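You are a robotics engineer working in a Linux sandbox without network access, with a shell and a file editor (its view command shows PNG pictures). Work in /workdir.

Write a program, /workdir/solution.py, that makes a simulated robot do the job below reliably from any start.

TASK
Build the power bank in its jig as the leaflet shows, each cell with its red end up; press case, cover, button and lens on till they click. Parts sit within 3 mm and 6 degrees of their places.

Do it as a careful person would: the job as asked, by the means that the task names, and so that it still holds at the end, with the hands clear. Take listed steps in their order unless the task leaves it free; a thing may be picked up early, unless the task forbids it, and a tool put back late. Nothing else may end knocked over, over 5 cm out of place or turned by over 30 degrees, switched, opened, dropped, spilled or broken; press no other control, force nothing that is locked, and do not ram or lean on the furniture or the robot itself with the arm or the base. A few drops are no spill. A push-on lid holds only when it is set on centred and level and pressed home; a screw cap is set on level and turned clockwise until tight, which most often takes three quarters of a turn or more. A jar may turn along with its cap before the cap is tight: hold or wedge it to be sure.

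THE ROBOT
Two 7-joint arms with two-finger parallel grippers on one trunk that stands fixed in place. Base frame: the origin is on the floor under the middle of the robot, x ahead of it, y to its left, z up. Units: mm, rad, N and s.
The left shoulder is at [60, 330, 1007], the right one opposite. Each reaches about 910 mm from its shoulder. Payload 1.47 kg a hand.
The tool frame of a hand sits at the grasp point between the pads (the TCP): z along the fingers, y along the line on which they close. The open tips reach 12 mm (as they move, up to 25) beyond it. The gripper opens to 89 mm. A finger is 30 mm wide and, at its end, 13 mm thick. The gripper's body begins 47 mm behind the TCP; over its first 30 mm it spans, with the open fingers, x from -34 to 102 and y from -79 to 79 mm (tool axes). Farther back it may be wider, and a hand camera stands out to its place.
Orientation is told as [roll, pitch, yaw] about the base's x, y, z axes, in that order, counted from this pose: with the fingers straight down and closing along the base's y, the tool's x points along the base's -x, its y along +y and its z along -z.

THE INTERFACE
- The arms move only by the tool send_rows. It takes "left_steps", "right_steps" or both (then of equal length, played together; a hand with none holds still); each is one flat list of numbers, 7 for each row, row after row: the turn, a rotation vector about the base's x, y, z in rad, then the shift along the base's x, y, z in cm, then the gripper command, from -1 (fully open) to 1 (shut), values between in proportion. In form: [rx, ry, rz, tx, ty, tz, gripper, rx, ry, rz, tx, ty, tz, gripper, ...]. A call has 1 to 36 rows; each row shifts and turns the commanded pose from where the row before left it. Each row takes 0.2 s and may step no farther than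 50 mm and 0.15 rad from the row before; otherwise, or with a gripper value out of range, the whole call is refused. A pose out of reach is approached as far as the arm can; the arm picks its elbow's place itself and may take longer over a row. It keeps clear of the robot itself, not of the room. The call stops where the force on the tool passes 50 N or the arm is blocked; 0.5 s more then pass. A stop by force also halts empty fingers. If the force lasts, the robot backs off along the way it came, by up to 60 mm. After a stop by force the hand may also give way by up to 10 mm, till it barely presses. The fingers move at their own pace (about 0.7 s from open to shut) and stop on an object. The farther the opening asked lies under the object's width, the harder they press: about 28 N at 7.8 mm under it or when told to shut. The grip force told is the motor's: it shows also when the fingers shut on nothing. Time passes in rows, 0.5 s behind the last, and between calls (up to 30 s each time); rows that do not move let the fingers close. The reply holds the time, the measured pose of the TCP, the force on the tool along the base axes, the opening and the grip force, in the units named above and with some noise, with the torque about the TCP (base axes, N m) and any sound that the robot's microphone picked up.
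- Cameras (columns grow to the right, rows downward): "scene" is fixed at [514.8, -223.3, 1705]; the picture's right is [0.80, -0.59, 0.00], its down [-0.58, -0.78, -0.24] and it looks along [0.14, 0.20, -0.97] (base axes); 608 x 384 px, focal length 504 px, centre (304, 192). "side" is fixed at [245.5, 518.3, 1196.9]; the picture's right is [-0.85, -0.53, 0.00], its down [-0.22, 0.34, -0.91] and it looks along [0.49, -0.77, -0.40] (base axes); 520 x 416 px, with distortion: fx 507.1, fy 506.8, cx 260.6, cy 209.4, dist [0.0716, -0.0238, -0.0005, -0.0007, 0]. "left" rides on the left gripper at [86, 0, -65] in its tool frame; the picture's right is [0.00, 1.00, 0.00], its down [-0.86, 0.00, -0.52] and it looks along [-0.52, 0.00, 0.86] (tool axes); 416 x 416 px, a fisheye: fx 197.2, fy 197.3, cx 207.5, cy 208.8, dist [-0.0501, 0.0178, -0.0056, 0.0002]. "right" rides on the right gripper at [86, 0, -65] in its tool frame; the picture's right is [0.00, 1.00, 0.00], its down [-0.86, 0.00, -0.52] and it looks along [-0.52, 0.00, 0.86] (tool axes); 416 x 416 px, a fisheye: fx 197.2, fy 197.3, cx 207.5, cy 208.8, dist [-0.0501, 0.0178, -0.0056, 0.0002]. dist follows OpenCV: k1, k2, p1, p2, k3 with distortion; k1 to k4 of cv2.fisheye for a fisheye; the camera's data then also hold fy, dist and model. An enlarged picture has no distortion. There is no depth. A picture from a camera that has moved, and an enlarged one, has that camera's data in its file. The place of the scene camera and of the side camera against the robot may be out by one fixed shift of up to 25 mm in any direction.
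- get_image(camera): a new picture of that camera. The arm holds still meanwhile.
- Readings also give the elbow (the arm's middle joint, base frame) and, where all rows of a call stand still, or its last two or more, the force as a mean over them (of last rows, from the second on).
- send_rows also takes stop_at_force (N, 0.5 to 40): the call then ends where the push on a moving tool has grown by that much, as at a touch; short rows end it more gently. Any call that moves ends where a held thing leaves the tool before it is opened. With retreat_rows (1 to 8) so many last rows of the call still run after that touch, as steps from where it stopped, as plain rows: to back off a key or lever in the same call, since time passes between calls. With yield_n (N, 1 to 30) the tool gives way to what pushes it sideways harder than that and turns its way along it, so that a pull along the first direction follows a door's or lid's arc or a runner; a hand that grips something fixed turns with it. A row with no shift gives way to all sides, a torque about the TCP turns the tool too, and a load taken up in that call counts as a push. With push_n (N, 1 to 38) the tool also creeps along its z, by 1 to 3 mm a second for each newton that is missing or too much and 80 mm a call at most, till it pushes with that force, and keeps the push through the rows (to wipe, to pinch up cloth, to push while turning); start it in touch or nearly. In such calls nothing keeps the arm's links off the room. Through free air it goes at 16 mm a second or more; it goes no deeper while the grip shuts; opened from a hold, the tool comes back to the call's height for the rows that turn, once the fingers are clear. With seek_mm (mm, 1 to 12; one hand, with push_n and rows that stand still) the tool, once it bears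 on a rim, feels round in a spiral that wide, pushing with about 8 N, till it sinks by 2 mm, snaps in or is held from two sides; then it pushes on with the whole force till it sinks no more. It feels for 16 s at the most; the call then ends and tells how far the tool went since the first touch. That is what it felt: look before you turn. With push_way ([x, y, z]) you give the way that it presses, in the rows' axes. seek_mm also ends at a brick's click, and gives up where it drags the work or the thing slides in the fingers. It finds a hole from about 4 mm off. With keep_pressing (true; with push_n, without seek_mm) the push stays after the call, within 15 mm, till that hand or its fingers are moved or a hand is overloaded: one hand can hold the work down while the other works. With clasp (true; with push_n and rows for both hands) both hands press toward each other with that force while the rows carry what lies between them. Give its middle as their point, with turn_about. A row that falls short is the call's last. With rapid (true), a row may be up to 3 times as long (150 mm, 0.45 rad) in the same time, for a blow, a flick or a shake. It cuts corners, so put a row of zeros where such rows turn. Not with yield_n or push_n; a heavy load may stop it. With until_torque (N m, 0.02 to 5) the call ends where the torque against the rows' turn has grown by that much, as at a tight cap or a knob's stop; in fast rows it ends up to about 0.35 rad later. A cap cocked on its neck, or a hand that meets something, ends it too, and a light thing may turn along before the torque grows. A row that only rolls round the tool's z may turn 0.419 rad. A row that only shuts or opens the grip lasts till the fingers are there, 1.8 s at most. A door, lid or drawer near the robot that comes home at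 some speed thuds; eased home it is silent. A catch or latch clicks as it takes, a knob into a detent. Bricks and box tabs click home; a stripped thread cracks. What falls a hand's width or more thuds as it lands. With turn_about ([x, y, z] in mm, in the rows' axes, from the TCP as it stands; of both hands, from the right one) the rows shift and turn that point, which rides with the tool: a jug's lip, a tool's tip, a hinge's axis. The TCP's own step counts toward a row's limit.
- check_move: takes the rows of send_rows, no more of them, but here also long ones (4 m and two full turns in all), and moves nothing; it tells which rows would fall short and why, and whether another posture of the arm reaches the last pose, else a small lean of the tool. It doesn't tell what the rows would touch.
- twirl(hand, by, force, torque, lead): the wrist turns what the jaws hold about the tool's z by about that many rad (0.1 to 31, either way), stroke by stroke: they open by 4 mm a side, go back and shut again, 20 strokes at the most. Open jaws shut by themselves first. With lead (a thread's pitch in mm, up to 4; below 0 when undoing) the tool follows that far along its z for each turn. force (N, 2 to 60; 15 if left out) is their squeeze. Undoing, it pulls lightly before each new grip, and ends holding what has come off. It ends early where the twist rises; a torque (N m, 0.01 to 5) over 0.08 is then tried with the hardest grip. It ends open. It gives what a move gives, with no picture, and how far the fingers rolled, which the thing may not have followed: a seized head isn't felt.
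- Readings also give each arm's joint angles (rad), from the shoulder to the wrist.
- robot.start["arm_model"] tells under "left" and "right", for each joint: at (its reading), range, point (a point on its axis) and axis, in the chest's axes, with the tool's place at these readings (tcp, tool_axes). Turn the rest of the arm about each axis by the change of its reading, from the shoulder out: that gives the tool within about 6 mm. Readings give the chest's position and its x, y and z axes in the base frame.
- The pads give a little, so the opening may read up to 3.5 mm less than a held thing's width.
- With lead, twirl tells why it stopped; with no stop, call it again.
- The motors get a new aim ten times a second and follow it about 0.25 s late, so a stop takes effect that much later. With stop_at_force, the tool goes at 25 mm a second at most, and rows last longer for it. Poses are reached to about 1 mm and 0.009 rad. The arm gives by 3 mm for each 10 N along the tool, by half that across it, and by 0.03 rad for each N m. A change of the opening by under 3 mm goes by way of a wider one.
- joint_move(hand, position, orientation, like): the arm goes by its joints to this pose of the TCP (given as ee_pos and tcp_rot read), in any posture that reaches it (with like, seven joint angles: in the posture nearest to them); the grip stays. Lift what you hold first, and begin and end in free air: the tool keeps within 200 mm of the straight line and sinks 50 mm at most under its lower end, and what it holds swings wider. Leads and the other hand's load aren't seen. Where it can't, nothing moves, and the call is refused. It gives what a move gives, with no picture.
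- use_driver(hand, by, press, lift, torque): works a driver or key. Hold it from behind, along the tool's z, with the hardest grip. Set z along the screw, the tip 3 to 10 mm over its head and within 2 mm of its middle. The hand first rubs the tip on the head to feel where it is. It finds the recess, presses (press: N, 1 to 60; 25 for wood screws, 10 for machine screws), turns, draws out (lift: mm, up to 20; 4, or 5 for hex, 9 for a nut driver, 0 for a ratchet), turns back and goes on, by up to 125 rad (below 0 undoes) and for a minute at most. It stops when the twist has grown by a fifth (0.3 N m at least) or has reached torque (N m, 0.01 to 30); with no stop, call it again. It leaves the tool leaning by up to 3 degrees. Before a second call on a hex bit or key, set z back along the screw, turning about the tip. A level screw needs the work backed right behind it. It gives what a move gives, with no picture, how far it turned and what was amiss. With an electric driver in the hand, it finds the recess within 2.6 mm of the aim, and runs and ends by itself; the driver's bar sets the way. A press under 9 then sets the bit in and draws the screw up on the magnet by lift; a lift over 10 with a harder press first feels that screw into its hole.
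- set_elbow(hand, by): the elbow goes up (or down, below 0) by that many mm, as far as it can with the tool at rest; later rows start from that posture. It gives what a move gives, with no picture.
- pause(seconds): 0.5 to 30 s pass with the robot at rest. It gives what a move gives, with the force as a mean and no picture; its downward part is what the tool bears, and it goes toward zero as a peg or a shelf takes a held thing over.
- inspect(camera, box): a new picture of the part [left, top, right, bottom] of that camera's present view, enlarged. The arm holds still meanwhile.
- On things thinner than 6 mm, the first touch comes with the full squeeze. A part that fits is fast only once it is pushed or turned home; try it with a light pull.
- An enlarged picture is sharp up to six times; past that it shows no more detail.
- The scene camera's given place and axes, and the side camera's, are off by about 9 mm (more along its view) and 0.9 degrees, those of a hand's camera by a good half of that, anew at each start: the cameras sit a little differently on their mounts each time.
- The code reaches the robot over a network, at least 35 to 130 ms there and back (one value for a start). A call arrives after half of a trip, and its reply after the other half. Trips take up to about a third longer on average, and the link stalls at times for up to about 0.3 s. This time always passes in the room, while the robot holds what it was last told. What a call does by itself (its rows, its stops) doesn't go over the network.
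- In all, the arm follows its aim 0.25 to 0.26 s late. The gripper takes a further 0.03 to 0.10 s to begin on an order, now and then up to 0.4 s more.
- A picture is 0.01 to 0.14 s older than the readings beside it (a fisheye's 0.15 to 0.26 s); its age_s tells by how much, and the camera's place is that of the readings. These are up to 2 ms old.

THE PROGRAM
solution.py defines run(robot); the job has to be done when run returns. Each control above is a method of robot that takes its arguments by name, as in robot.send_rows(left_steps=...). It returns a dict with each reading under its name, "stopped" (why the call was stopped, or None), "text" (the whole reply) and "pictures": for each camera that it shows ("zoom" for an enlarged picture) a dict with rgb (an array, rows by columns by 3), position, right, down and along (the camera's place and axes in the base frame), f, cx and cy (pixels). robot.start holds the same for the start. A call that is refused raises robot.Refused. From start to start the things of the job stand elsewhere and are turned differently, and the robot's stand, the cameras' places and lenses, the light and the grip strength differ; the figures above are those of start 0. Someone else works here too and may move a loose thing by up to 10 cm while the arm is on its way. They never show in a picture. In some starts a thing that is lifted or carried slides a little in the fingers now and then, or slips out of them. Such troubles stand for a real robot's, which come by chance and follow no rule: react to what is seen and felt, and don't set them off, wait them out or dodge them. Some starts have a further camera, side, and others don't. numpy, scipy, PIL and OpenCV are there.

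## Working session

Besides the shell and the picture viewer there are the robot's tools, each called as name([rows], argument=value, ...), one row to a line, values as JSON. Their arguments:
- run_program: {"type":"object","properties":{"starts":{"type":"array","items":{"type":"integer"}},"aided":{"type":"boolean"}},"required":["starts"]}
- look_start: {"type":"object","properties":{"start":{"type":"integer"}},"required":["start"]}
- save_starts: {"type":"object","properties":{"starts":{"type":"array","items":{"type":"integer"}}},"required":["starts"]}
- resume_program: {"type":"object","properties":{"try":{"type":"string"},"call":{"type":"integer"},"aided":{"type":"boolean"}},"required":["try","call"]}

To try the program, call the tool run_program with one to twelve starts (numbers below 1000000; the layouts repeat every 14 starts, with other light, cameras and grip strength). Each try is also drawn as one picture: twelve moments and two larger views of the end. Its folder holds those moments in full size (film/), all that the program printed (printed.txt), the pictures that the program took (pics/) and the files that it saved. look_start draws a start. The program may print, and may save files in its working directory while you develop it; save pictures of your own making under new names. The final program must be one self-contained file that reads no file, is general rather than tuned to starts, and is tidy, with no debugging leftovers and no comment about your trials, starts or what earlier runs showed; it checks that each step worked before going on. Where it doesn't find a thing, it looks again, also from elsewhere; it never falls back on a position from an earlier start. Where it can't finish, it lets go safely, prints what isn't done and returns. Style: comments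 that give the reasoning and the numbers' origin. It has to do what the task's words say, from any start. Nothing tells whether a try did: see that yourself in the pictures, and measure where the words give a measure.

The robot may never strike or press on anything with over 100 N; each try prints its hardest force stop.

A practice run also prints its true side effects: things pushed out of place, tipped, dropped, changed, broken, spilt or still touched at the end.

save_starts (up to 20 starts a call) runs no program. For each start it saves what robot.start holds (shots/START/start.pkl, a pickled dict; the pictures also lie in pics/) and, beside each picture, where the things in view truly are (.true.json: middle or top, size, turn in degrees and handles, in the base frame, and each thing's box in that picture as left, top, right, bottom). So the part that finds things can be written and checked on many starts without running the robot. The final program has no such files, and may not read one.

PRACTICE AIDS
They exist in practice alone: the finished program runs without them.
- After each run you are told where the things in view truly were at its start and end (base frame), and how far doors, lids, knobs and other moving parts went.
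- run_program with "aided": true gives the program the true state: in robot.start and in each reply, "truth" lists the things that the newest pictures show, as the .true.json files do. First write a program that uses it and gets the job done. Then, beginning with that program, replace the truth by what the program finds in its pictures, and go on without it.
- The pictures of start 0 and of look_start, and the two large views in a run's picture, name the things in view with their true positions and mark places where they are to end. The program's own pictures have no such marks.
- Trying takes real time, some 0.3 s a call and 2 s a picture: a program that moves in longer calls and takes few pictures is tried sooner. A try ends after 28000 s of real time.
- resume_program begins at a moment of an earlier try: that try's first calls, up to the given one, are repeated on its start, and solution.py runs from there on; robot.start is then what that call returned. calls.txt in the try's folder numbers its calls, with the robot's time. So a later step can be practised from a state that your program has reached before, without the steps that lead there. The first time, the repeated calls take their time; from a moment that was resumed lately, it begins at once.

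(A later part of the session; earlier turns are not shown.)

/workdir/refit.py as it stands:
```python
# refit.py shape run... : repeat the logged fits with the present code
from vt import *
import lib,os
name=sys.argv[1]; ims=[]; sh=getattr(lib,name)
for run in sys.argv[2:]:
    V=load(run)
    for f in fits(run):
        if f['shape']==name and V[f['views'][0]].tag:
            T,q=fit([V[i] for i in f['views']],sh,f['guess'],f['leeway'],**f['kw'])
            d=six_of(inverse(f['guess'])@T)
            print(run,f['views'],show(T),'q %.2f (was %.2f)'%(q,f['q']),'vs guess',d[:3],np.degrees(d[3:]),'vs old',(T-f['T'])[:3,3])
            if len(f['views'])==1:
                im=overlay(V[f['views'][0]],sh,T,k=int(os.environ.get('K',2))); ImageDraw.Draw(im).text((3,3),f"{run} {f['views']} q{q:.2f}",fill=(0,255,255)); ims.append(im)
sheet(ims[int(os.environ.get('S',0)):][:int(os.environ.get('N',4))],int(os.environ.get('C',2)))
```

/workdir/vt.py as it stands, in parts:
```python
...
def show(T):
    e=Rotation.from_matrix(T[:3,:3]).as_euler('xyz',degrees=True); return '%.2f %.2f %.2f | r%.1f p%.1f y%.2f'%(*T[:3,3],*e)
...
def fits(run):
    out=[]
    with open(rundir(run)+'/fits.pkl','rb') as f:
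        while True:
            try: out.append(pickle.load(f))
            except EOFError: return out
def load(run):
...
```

View /tmp/a.png

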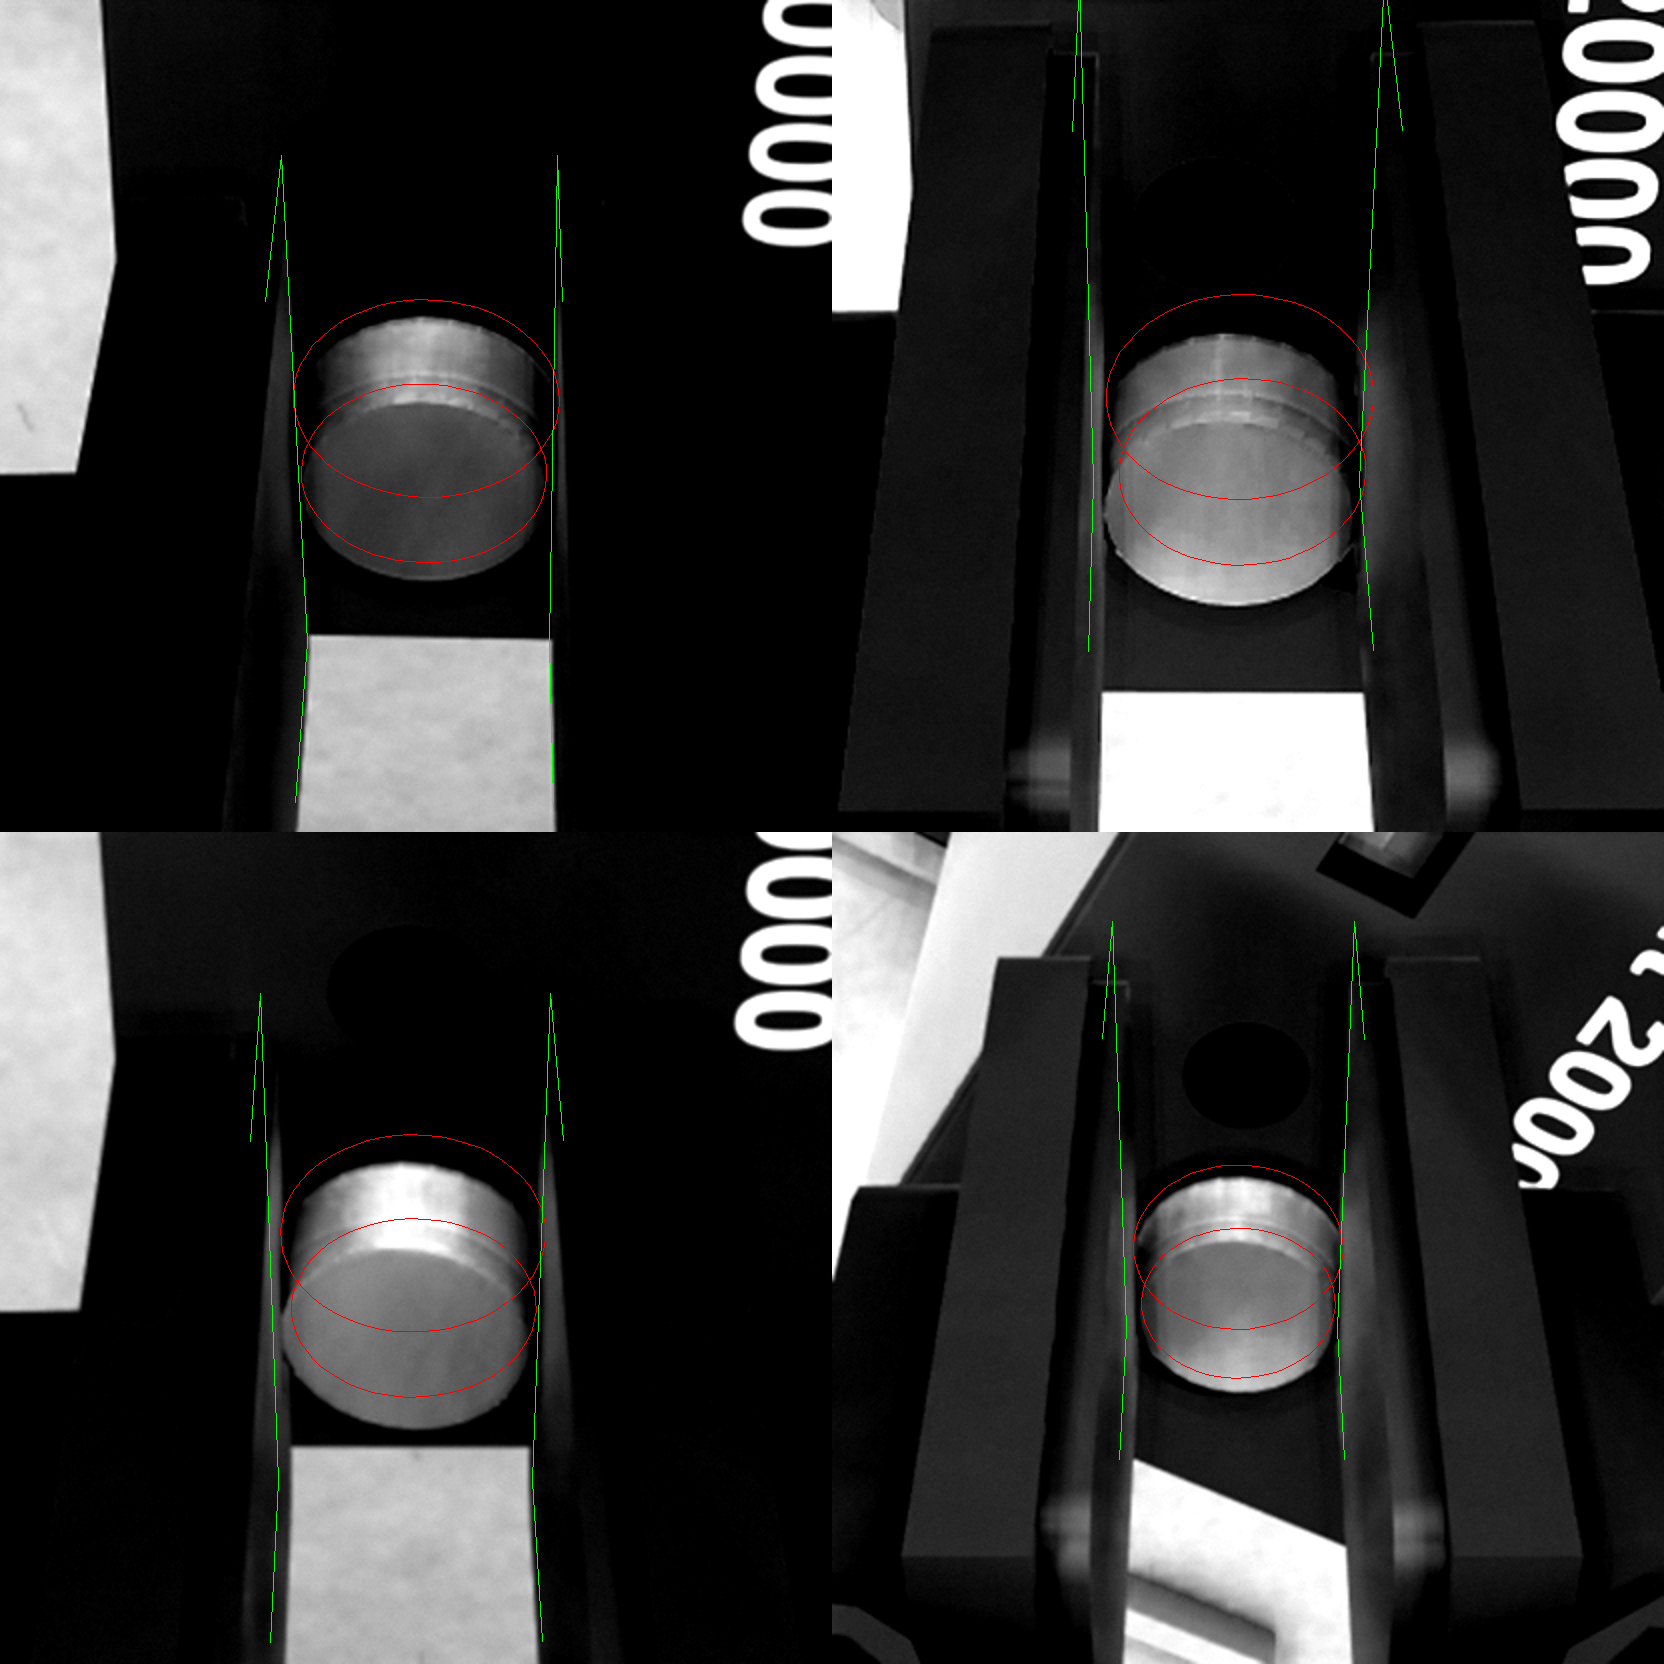

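```bash
cd /workdir && sed -n '86,92p;104,108p;142,148p' runs/024_start4/printed.txt | cut -c1-200; grep -c "" runs/024_*/printed.txt; grep -h -B3 -A6 "flatten" runs/024_*/printed.txt | cut -c1-150 | head -40; for s in 1 3 4 8 10; do echo $s; grep "  set" runs/024_start$s/printed.txt | head -22 | awk '{printf "%s |", substr($0,7,62)} NR%2==0{print ""}' | grep -v "^(0, 0) release 1[01].[0-9] at .* 1[01]\.[0-9]* *\].*(0, 0) release 1[01].[0-9] at .* 1[01]\.[0-9]* *\]" ; done
```

```text
== 14 orange case  call 386 t 664 view 76
  plan right cost 45 w 3.2 depth 16 tilt 5 794.87 -278.85 811.64|r0.0 p0.0 y104.7
  closed 2.7 25.2 [-0.1 -0.2  0. ] off [-0.7   1.34  0.88]
  in hand q 1.00 [ 1.45 -0.61  0.04] [ 0.09 -0.64 -0.02] 2.7 25.3
  set (0, 0) release -9.0 at [ 0.03  0.18 13.11] [ 0.2 -0.7  1.2]
  in hand q 1.00 [-0.02  0.03 -0.08] [-0.01 -0.    0.02] 2.7 25.0
  set (0, 0) release -9.0 at [-0.82 -0.14 13.23] [0.6 0.3 0. ]
  in hand q 0.91 [ 0.12 -0.06  0.1 ] [ 0.02 -0.11 -0.1 ] 2.7 25.1
  set (0, 0) release -9.0 at [0.41 0.08 0.8 ] [-1.6 -0.1  3.8]
  plan right cost 45 w 3.2 depth 16 tilt 5 794.99 -280.03 811.55|r0.0 p0.0 y104.7
  closed 2.9 25.3 [0.  0.7 0.4] off [-0.31 -0.07 -0.46]
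  in hand q 1.00 [ 0.06 -0.62 -0.04] [ 0.03 -0.71 -0.01] 2.9 24.7
  in hand q 0.90 [ 0.1  -0.1   0.15] [ 0.06 -0.21 -0.13] 2.5 25.3
  set (0, 0) release -9.0 at [0.94 0.02 1.21] [-1.9 -1.2  3.3]
  plan right cost 45 w 3.2 depth 16 tilt 5 796.65 -285.50 811.54|r0.1 p-0.0 y105.1
the orange case is not where it was seen; trying again
  plan right cost 45 w 3.2 depth 16 tilt 5 795.74 -282.87 811.68|r0.0 p0.0 y105.1
  closed 2.8 25.2 [0.2 1.1 0.4] off [0.4  0.06 0.17]
  in hand q 1.00 [-0.07 -0.8   0.09] [-0.07 -0.68 -0.1 ] 2.8 24.8
runs/024_start0/printed.txt:33
runs/024_start1/printed.txt:141
runs/024_start10/printed.txt:134
runs/024_start3/printed.txt:137
runs/024_start4/printed.txt:193
runs/024_start8/printed.txt:127
right camera: 64 sightings agree to 0.07 mm
left camera: 60 sightings agree to 0.06 mm
== 0 blue contact plate  call 65 t 143 view 19
  flatten: touch [-1.37  0.13  0.44] [-1.6  1.1  0.7] stroke 15.138277446545896
  flatten: end [-0.27  0.01  0.64] [-0.2  0.5  0. ]
  plan right cost 10 w 45 depth 4.5 tilt 10 580.10 65.42 745.55|r0.2 p-0.1 y93.2
  closed 44.1 7.8 [-0.1 -0.5 -0.2] off [0.02 0.1  0.57]
  in hand q 0.92 [-0.1   0.06  0.35] [-1.34  0.14 -0.01] 44.1 7.7
  check q 1.00 [ 0.28 -0.4  -0.38] [-0.21 -0.46  0.1 ] z over mat 12.8
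== 1 grey cell spacer  call 98 t 219 view 24
  plan right cost 10.0 w 46 depth 10 tilt 10 583.38 -297.08 758.24|r0.0 p0.0 y88.8
1
(0, 0) release -5.0 at [ 0.39 -0.16  6.61] [-0.3  0.3 -0.9] |(0, 0) release -5.0 at [0.65 0.33 5.33] [ 0.8  0.9 -0.1] |
(0.9, 0) release -5.0 at [0.86 0.39 5.89] [-0.2  0.7  0.9] |(-0.9, 0) release -5.0 at [ 0.33  0.86 -0.18] [1.4 2.4 1.2] |
(0, 0) release 10.6 at [ 0.91  0.92 22.59] [ 0.5 -0.6  0.7] |(0, 0) release 10.7 at [ 0.13 -0.1  12.21] [-0.9 -0.9 -0.7] |
(0.9, 0) release 10.9 at [-0.22  0.18 10.18] [ 0.   0.6 -0.6] |(0, 0) release 11.0 at [ 0.06  0.22 10.66] [ 0.4  0.6 -1.3] |
(0, 0) release 10.5 at [-0.15  0.22  9.79] [ 1.1  0.8 -0.3] |(0, 0) release 10.9 at [0.04 0.29 9.97] [-0.5  0.2 -0.5] |
(0, 0) release 11.0 at [-0.14  0.7  10.42] [ 0.3 -1.1  0. ] |(0, 0) release 9.4 at [ 0.22 -0.86 10.12] [ 0.5  0.7 -0.4] |
(0, 0) release 10.6 at [-0.28 -0.64  9.65] [ 0.4 -0.2 -0.9] |(0, 0) release 10.6 at [-0.13 -0.6   9.86] [ 0.2  0.1 -1.3] |
(0, 0) release -9.0 at [0.46 0.39 0.22] [-0.7  0.9  3.7] |(0, 0) release 4.5 at [-0.72  0.61  4.38] [ 0.3  0.7 -0.2] |
(0, 0) release 3.7 at [0.84 0.86 3.71] [0.3 0.2 0. ] |(0, 0) release -6.3 at [-0.59  0.15 -0.41] [-1.2 -0.4  3.3] |
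(0, 0) release -9.0 at [0.4  0.26 0.31] [-1.9  0.3  2.5] |(0, 0) release -9.0 at [ 0.13 -0.05  2.28] [-0.4 -0.6  0.9] |
(0, 0) release -9.0 at [-0.31 -0.03 -0.01] [-3.3 -0.4  5.1] |(0, 0) release -9.0 at [ 0.22 -0.01  1.4 ] [-2.1 -1.7  5.2] |
3
(0, 0) release -4.2 at [0.23 0.63 1.84] [-0.8 -0.3 -0.5] |(0, 0) release 10.7 at [ 0.11 -0.11 10.58] [ 0.2 -0.6 -0.3] |
(0, 0) release 10.8 at [-0.12  0.06 10.49] [-0.5 -0.7 -0.5] |(0, 0) release -9.0 at [-0.2  -0.33 -0.01] [-0.7 -0.1  3. ] |
(0, 0) release 3.0 at [0.59 0.2  2.82] [ 0.1  0.2 -0.4] |(0, 0) release 2.0 at [ 0.03 -0.16  2.31] [ 0.  -0.3 -0.1] |
(0, 0) release -5.4 at [ 0.81 -0.19  0.05] [0.4 0.  2.7] |(0, 0) release -9.0 at [ 1.09 -0.66 59.99] [-0.7 -1.4  0.1] |
(0, 0) release -9.0 at [-0.14 -1.31 58.24] [ 0.2  0.3 -0.2] |(0.9, 0) release -9.0 at [-1.04  0.27  0.44] [-1.9  0.3  0.1] |
(0, 0) release -9.0 at [0.1  0.16 2.68] [-1.3 -1.   0.3] |(0, 0) release -9.0 at [-0.3  -0.31  0.45] [-3.  -0.1  5.1] |
(0, 0) release -9.0 at [0.73 0.1  0.86] [-1.6 -1.7  5.1] |
4
(0, 0) release -4.9 at [0.64 0.1  0.13] [-1.2  0.   3.8] |(0, 0) release 10.7 at [-0.01 -0.96 10.62] [-0.1 -0.3  0.5] |
(0, 0) release 10.9 at [-0.04  0.04 10.31] [-0.4  0.3 -0.2] |(0, 0) release -9.0 at [ 0.55 -0.06  0.27] [-0.1  1.1  3.5] |
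(0, 0) release 5.8 at [0.46 0.52 6.16] [ 0.1  0.1 -0.1] |(0, 0) release 2.8 at [ 0.37 -0.24  3.42] [-0.8  0.2  0.3] |
(0, 0) release -6.5 at [ 0.53 -0.49 -0.32] [-0.1  0.   1.8] |(0, 0) release -9.0 at [ 0.03  0.18 13.11] [ 0.2 -0.7  1.2] |
(0, 0) release -9.0 at [-0.82 -0.14 13.23] [0.6 0.3 0. ] |(0.9, 0) release -9.0 at [ 0.03 -0.2  13.15] [-0.9 -0.9  0.5] |
(-0.9, 0) release -9.0 at [ 0.41 -0.2  13.33] [ 0.3 -0.9  0.5] |(0, 0.9) release -9.0 at [ 0.59  0.3  13.14] [-0.1 -0.3  0.5] |
(0, -0.9) release -9.0 at [-0.01 -0.19 13.21] [-0.2  0.6  0.7] |(0, 0) release -9.0 at [ 0.24  0.16 13.05] [ 0.  -1.3 -0.7] |
(0, 0) release -9.0 at [0.41 0.08 0.8 ] [-1.6 -0.1  3.8] |(0, 0) release -9.0 at [ 0.5   0.25 14.51] [-1.  -0.5  0.5] |
8
(0, 0) release -6.1 at [1.01 0.5  4.76] [-1.   1.2  0.3] |(0, 0) release -5.8 at [ 1.21 -0.1   0.2 ] [-2.2  0.1  3.9] |
(0, 0) release 11.3 at [ 1.08  0.57 11.23] [ 0.7  0.3 -1.2] |(0, 0) release 10.4 at [-0.15  0.61  9.93] [-0.4  0.2  0. ] |
(0, 0) release 11.7 at [ 0.5   0.45 11.04] [ 0.9 -0.2  0.2] |(0, 0) release 10.2 at [-0.35 -0.71  9.96] [-0.1 -0.7 -0.4] |
(0, 0) release 11.7 at [-0.91 -0.66 11.32] [ 0.7 -0.6 -0.4] |(0, 0) release 10.2 at [-0.75 -0.17  9.88] [ 0.2  0.  -0.6] |
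(0, 0) release 10.5 at [-0.44  0.05  9.48] [ 1.1 -0.3 -0.7] |(0, 0) release -9.0 at [ 0.71 -1.14  0.19] [0.  0.3 4.3] |
(0, 0) release 6.9 at [-0.18 -0.26  6.68] [0.1 0.1 0.8] |(0, 0) release 2.2 at [0.33 0.27 3.07] [0.5 0.8 0.1] |
(0, 0) release -6.8 at [ 1.07  0.37 -0.02] [-1.8 -0.9  4.1] |(0, 0) release -9.0 at [-0.69 -0.38  0.95] [0.1 0.3 3. ] |
(0, 0) release -9.0 at [0.37 0.34 2.89] [-0.9  0.3  0. ] |(0, 0) release -9.0 at [ 0.29 -0.06  1.33] [-2.   0.   5.5] |
10
(0, 0) release -5.5 at [ 0.56  0.17 -0.01] [-0.5 -0.2  0.7] |(0, 0) release 11.4 at [ 0.43  0.15 11.08] [-0.3 -0.2 -0.4] |
(0, 0) release 11.5 at [-0.01  0.03 11.2 ] [ 0.4 -0.8 -0.4] |(0, 0) release -9.0 at [ 1.07 -0.57 -0.05] [-0.5  0.6  2.8] |
(0, 0) release 3.2 at [ 0.23 -0.2   3.54] [-0.4  0.4  0.2] |(0, 0) release 2.5 at [-0.57 -0.22  2.97] [0.6 0.1 0. ] |
(0, 0) release -5.2 at [ 0.72 -0.65  0.41] [-1.   0.7  3.4] |(0, 0) release -9.0 at [0.27 0.57 0.71] [-2.3 -0.4  1.9] |
(0, 0) release -9.0 at [-0.27  0.23  3.56] [-0.9 -0.3  0.3] |(0, 0) release -9.0 at [-0.2  -0.09  0.84] [-1.5 -1.3  5.2] |
(0, 0) release -9.0 at [ 0.44 -0.05  0.89] [ 1.1 -0.3  1.2] |(0, 0) release -9.0 at [0.27 0.27 5.45] [-0.1 -1.1  0.8] |
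(0, 0) release -9.0 at [0.3  0.27 6.18] [-0.1  0.5  0.8] |(0.9, 0) release -9.0 at [-0.93  0.41  1.23] [-0.9  0.4 -1.1] |
```

View /workdir/runs/024_start4/film.png

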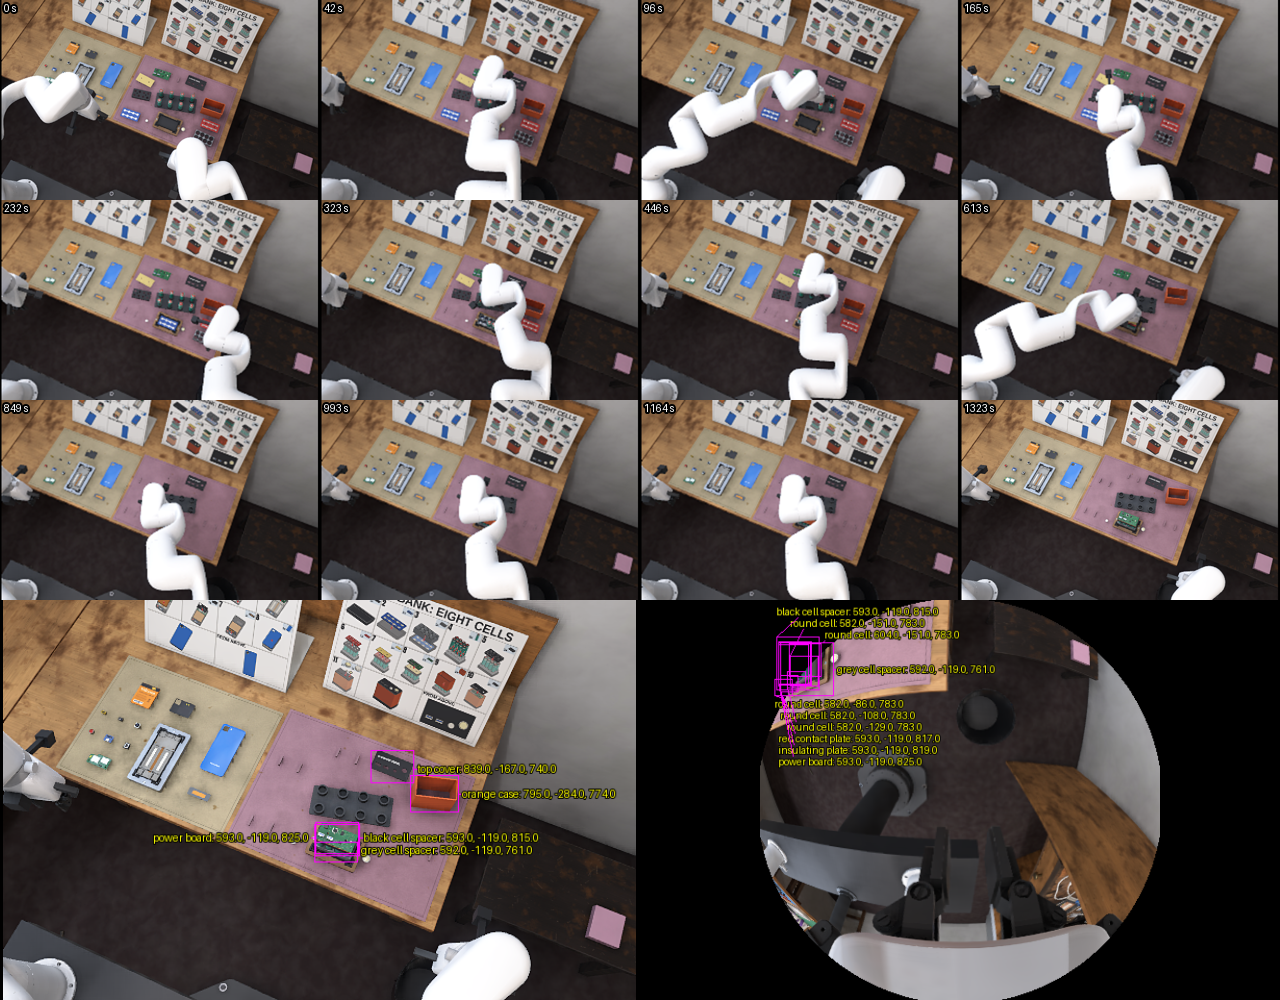

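```bash
cd /workdir && awk '$1>=484' runs/024_start10/moves.txt | cut -c1-112 | head -30; python3 - <<'E'
from vt import *
V=load('24.4')
for f in fits('24.4'):
    if f['shape']=='CASE': print(f['views'],V[f['views'][0]].time,show(f['T']),round(f['q'],2))
    if f['shape']=='CASE' and f['views'][0]>78: break
print([(v.id,v.time) for v in V[:28]])
for f in fits('24.10'):
    if f['shape']=='LENS': print(f['views'],show(f['T']),round(f['q'],2),show(f['guess']))
E
N=8 C=4 K=1 python3 refit.py LENS 24.10 >/dev/null
```

```text
484 822.2 right to [ 592.53 -151.07  863.15] err [0.17 0.67 0.95] rot 0.17 w 18.1 F [0.8 1.1 2.1] str 496 q [0.5
485 823.3 right to [ 592.4  -151.54  863.15] err [0.9  0.84 0.65] rot 0.17 w 18.1 F [-0.8  0.4  2.4] str 496 q [
486 825.1 right to [ 591.86 -151.8   863.15] err [1.44 0.4  0.25] rot 0.06 w 18.1 F [ 0.1 -1.6 -0.2] str 495 q [
487 826.1 right to [ 591.32 -151.57  863.15] err [1.18 0.57 0.65] rot 0.06 w 18.1 F [ 0.7 -2.   0.4] str 495 q [
488 827.6 right to [ 592.53 -151.07  858.15] err [0.27 0.27 5.45] rot 0.05 w 18.1 F [-0.1 -1.1  0.8] str 495 q [
489 829.3 right to [ 592.53 -151.07  867.15] err [ 0.87  0.87 -0.75] rot 0.05 w 18.1 F [ 0.  -0.3  0.3] str 497 
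492 831.8 right to [ 592.5  -150.97  863.12] err [0.3  0.27 1.08] rot 0.19 w 18.1 F [-1.  -1.   2.2] str 496 q [
493 833.3 right to [ 592.5  -150.97  858.12] err [0.3  0.27 6.18] rot 0.19 w 18.1 F [-0.1  0.5  0.8] str 495 q [
494 834.3 right to [ 592.5  -150.97  867.12] err [ 0.6   0.27 -0.92] rot 0.07 w 18.1 F [-0.3 -0.2  0. ] str 497 
497 836.7 right to [ 593.43 -151.01  863.07] err [ 0.77 -0.49 -0.87] rot 0.11 w 18.1 F [-0.9 -0.6 -0.1] str 497 
498 837.7 right to [ 593.03 -150.74  862.92] err [ 0.27  0.24 -0.82] rot 0.09 w 18.1 F [-0.9 -0.9  1.1] str 497 
499 839.7 right to [ 593.43 -151.01  858.07] err [-0.93  0.41  1.23] rot 0.22 w 18.1 F [-0.9  0.4 -1.1] str 496 
501 842.5 right to [ 593.32 -150.93  875.99] err [-0.42  0.33  0.21] rot 0.22 w 25.2 F [0.4 0.4 0. ] str 500 q [
502 844.4 right to [ 592.4  -116.84  914.2 ] err [ 0.2   0.14 -0.6 ] rot 0.16 w 25.2 F [-0.4  0.1  0.5] str 521 
506 847.7 right to [ 592.42 -116.83  914.14] err [ 0.08  0.03 -0.54] rot 0.15 w 30.1 F [0.4 0.7 0.8] str 521 q [
507 851.0 right to [ 400.   -420.1   966.55] err [0.3  0.6  0.15] rot 0.35 w 30.1 F [ 0.  -0.5  0.2] str 344 q [
[17] 126.1 730.67 -284.32 810.83 | r0.0 p-0.3 y92.35 0.72
[77] 676.1 794.79 -278.96 811.65 | r-0.1 p-0.1 y104.72 1.0
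[78] 685.1 794.87 -278.85 811.64 | r0.0 p0.0 y104.67 1.0
[79] 690.2 795.12 -279.05 811.54 | r0.1 p0.1 y104.77 1.0
[(0, 14.4), (1, 21.7), (2, 26.7), (3, 30.9), (4, 34.5), (5, 37.9), (6, 42.7), (7, 46.5), (8, 51.9), (9, 75.9), (10, 79.5), (11, 84.5), (12, 88.1), (13, 91.5), (14, 96.0), (15, 100.3), (16, 104.3), (17, 126.1), (18, 148.4), (19, 156.7), (20, 161.8), (21, 166.6), (22, 173.0), (23, 177.4), (24, 182.4), (25, 187.3), (26, 195.9), (27, 205.7)]
[17] 552.85 -209.58 744.87 | r0.0 p-0.0 y-0.00 0.53 554.09 -209.24 744.85 | r0.0 p0.0 y0.00
[86] 555.39 -210.47 745.02 | r-0.0 p-0.0 y0.00 1.0 554.85 -210.58 744.85 | r0.0 p0.0 y0.00
[87] 554.74 -210.05 745.38 | r0.1 p-0.0 y-0.00 1.0 555.39 -210.47 744.85 | r0.0 p0.0 y-0.00
[86, 87] 555.18 -210.29 745.65 | r0.0 p0.0 y-0.00 0.94 554.74 -210.05 744.85 | r0.0 p0.0 y-0.00
[88] 592.80 -150.15 856.50 | r0.0 p0.0 y-0.00 1.0 592.68 -150.49 856.45 | r0.0 p0.0 y-0.00
[89] 593.25 -150.75 846.53 | r0.1 p-0.0 y-0.00 1.0 593.22 -150.65 846.50 | r0.0 p-0.0 y-0.00
[90] 592.79 -151.20 846.38 | r0.1 p0.0 y0.00 1.0 592.83 -151.25 846.33 | r0.1 p0.0 y-0.00
[91] 592.17 -158.17 861.38 | r0.0 p-0.0 y0.00 0.78 592.33 -151.54 838.25 | r0.0 p0.0 y0.00
```

View /tmp/a.png

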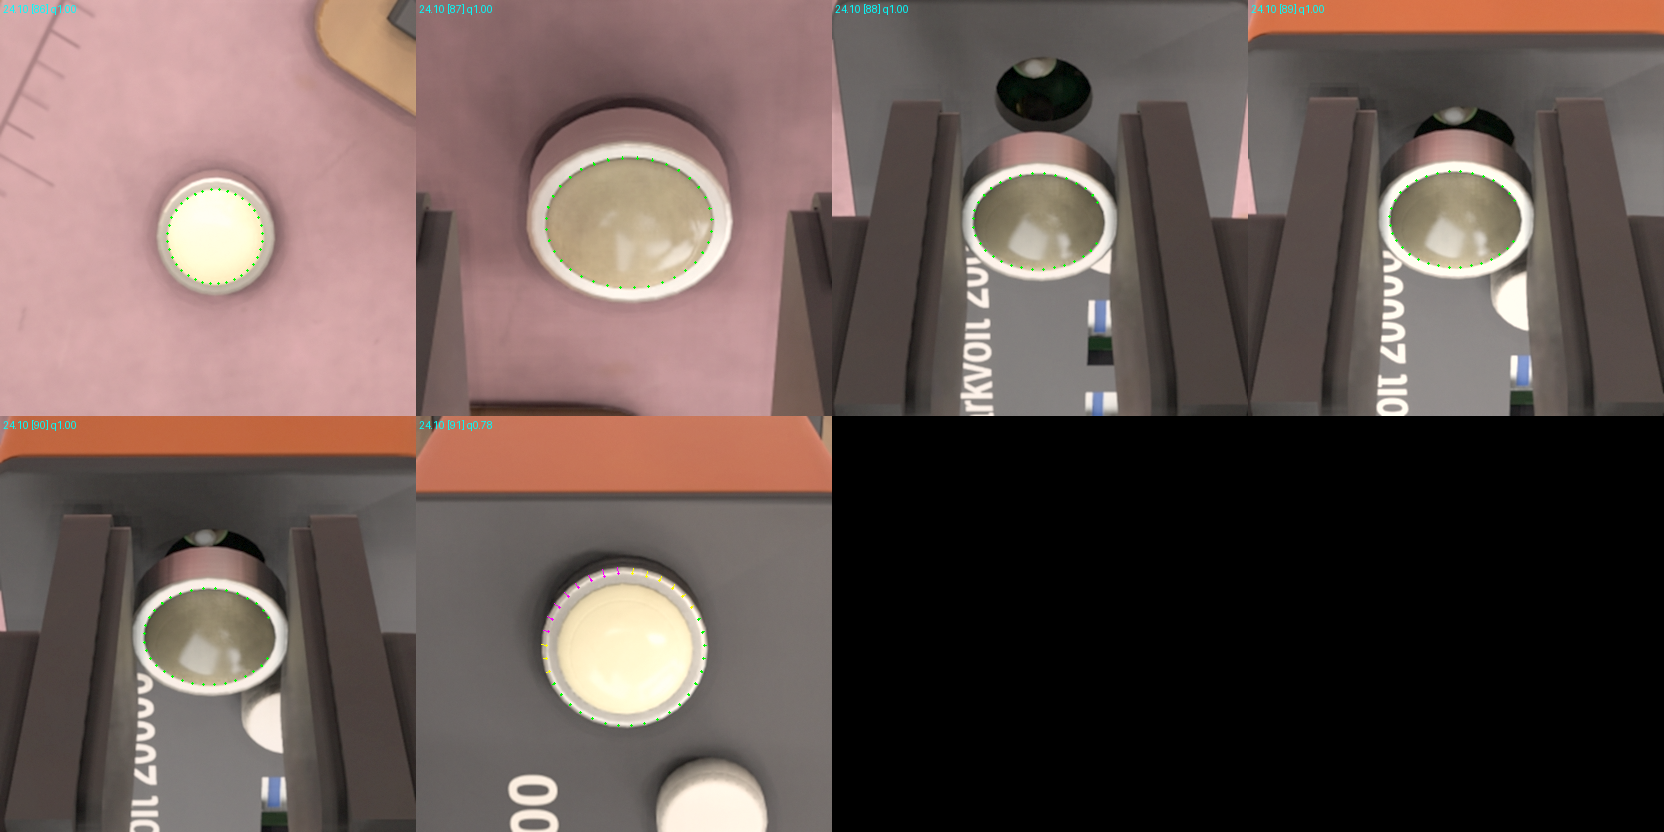

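```bash
cd /workdir && ls && wc -l src/*.py && cat build.sh
```

```text
V9.pkl
build.sh
bx.sh
cal0.py
cal1.py
cal_s0.pkl
d1.py
d10.py
d11.py
d2.py
d3.py
d4.py
d5.py
d6.py
d7.py
d8.py
d9.py
dev0.py
exp.py
fo.py
harness.py
lay.py
lib.py
m1.py
mont.py
ortho.py
pics
refit.py
runs
shots
solution.py
src
start0
sv.py
t1.py
t10.py
t11.py
t12.py
t13.py
t14.py
t2.py
t3.py
t4.py
t5.py
t6.py
t7.py
t8.py
t9.py
vt.py
   87 src/00_head.py
  124 src/10_parts.py
  219 src/20_vision.py
  106 src/25_gripper.py
  194 src/30_arm.py
  224 src/40_bench.py
  189 src/50_handling.py
  145 src/60_job.py
 1288 total
#!/bin/bash
# build.sh            -> clean solution.py (DEV lines stripped)
# build.sh dev        -> whole job with the dev harness
# build.sh file [pkl] -> library + harness + file (+ STATE blob)
cd /workdir
cat src/*.py | grep -v '# DEV$' > lib.py
if [ -z "$1" ]; then cp lib.py solution.py
elif [ "$1" = dev ]; then cat src/*.py harness.py > solution.py
else cat src/*.py harness.py "$1" > solution.py; fi
if [ -n "$2" ]; then echo "STATE = '$(base64 -w0 $2)'" >> solution.py; fi
python3 -c "import ast;ast.parse(open('solution.py').read());ast.parse(open('lib.py').read())"
```

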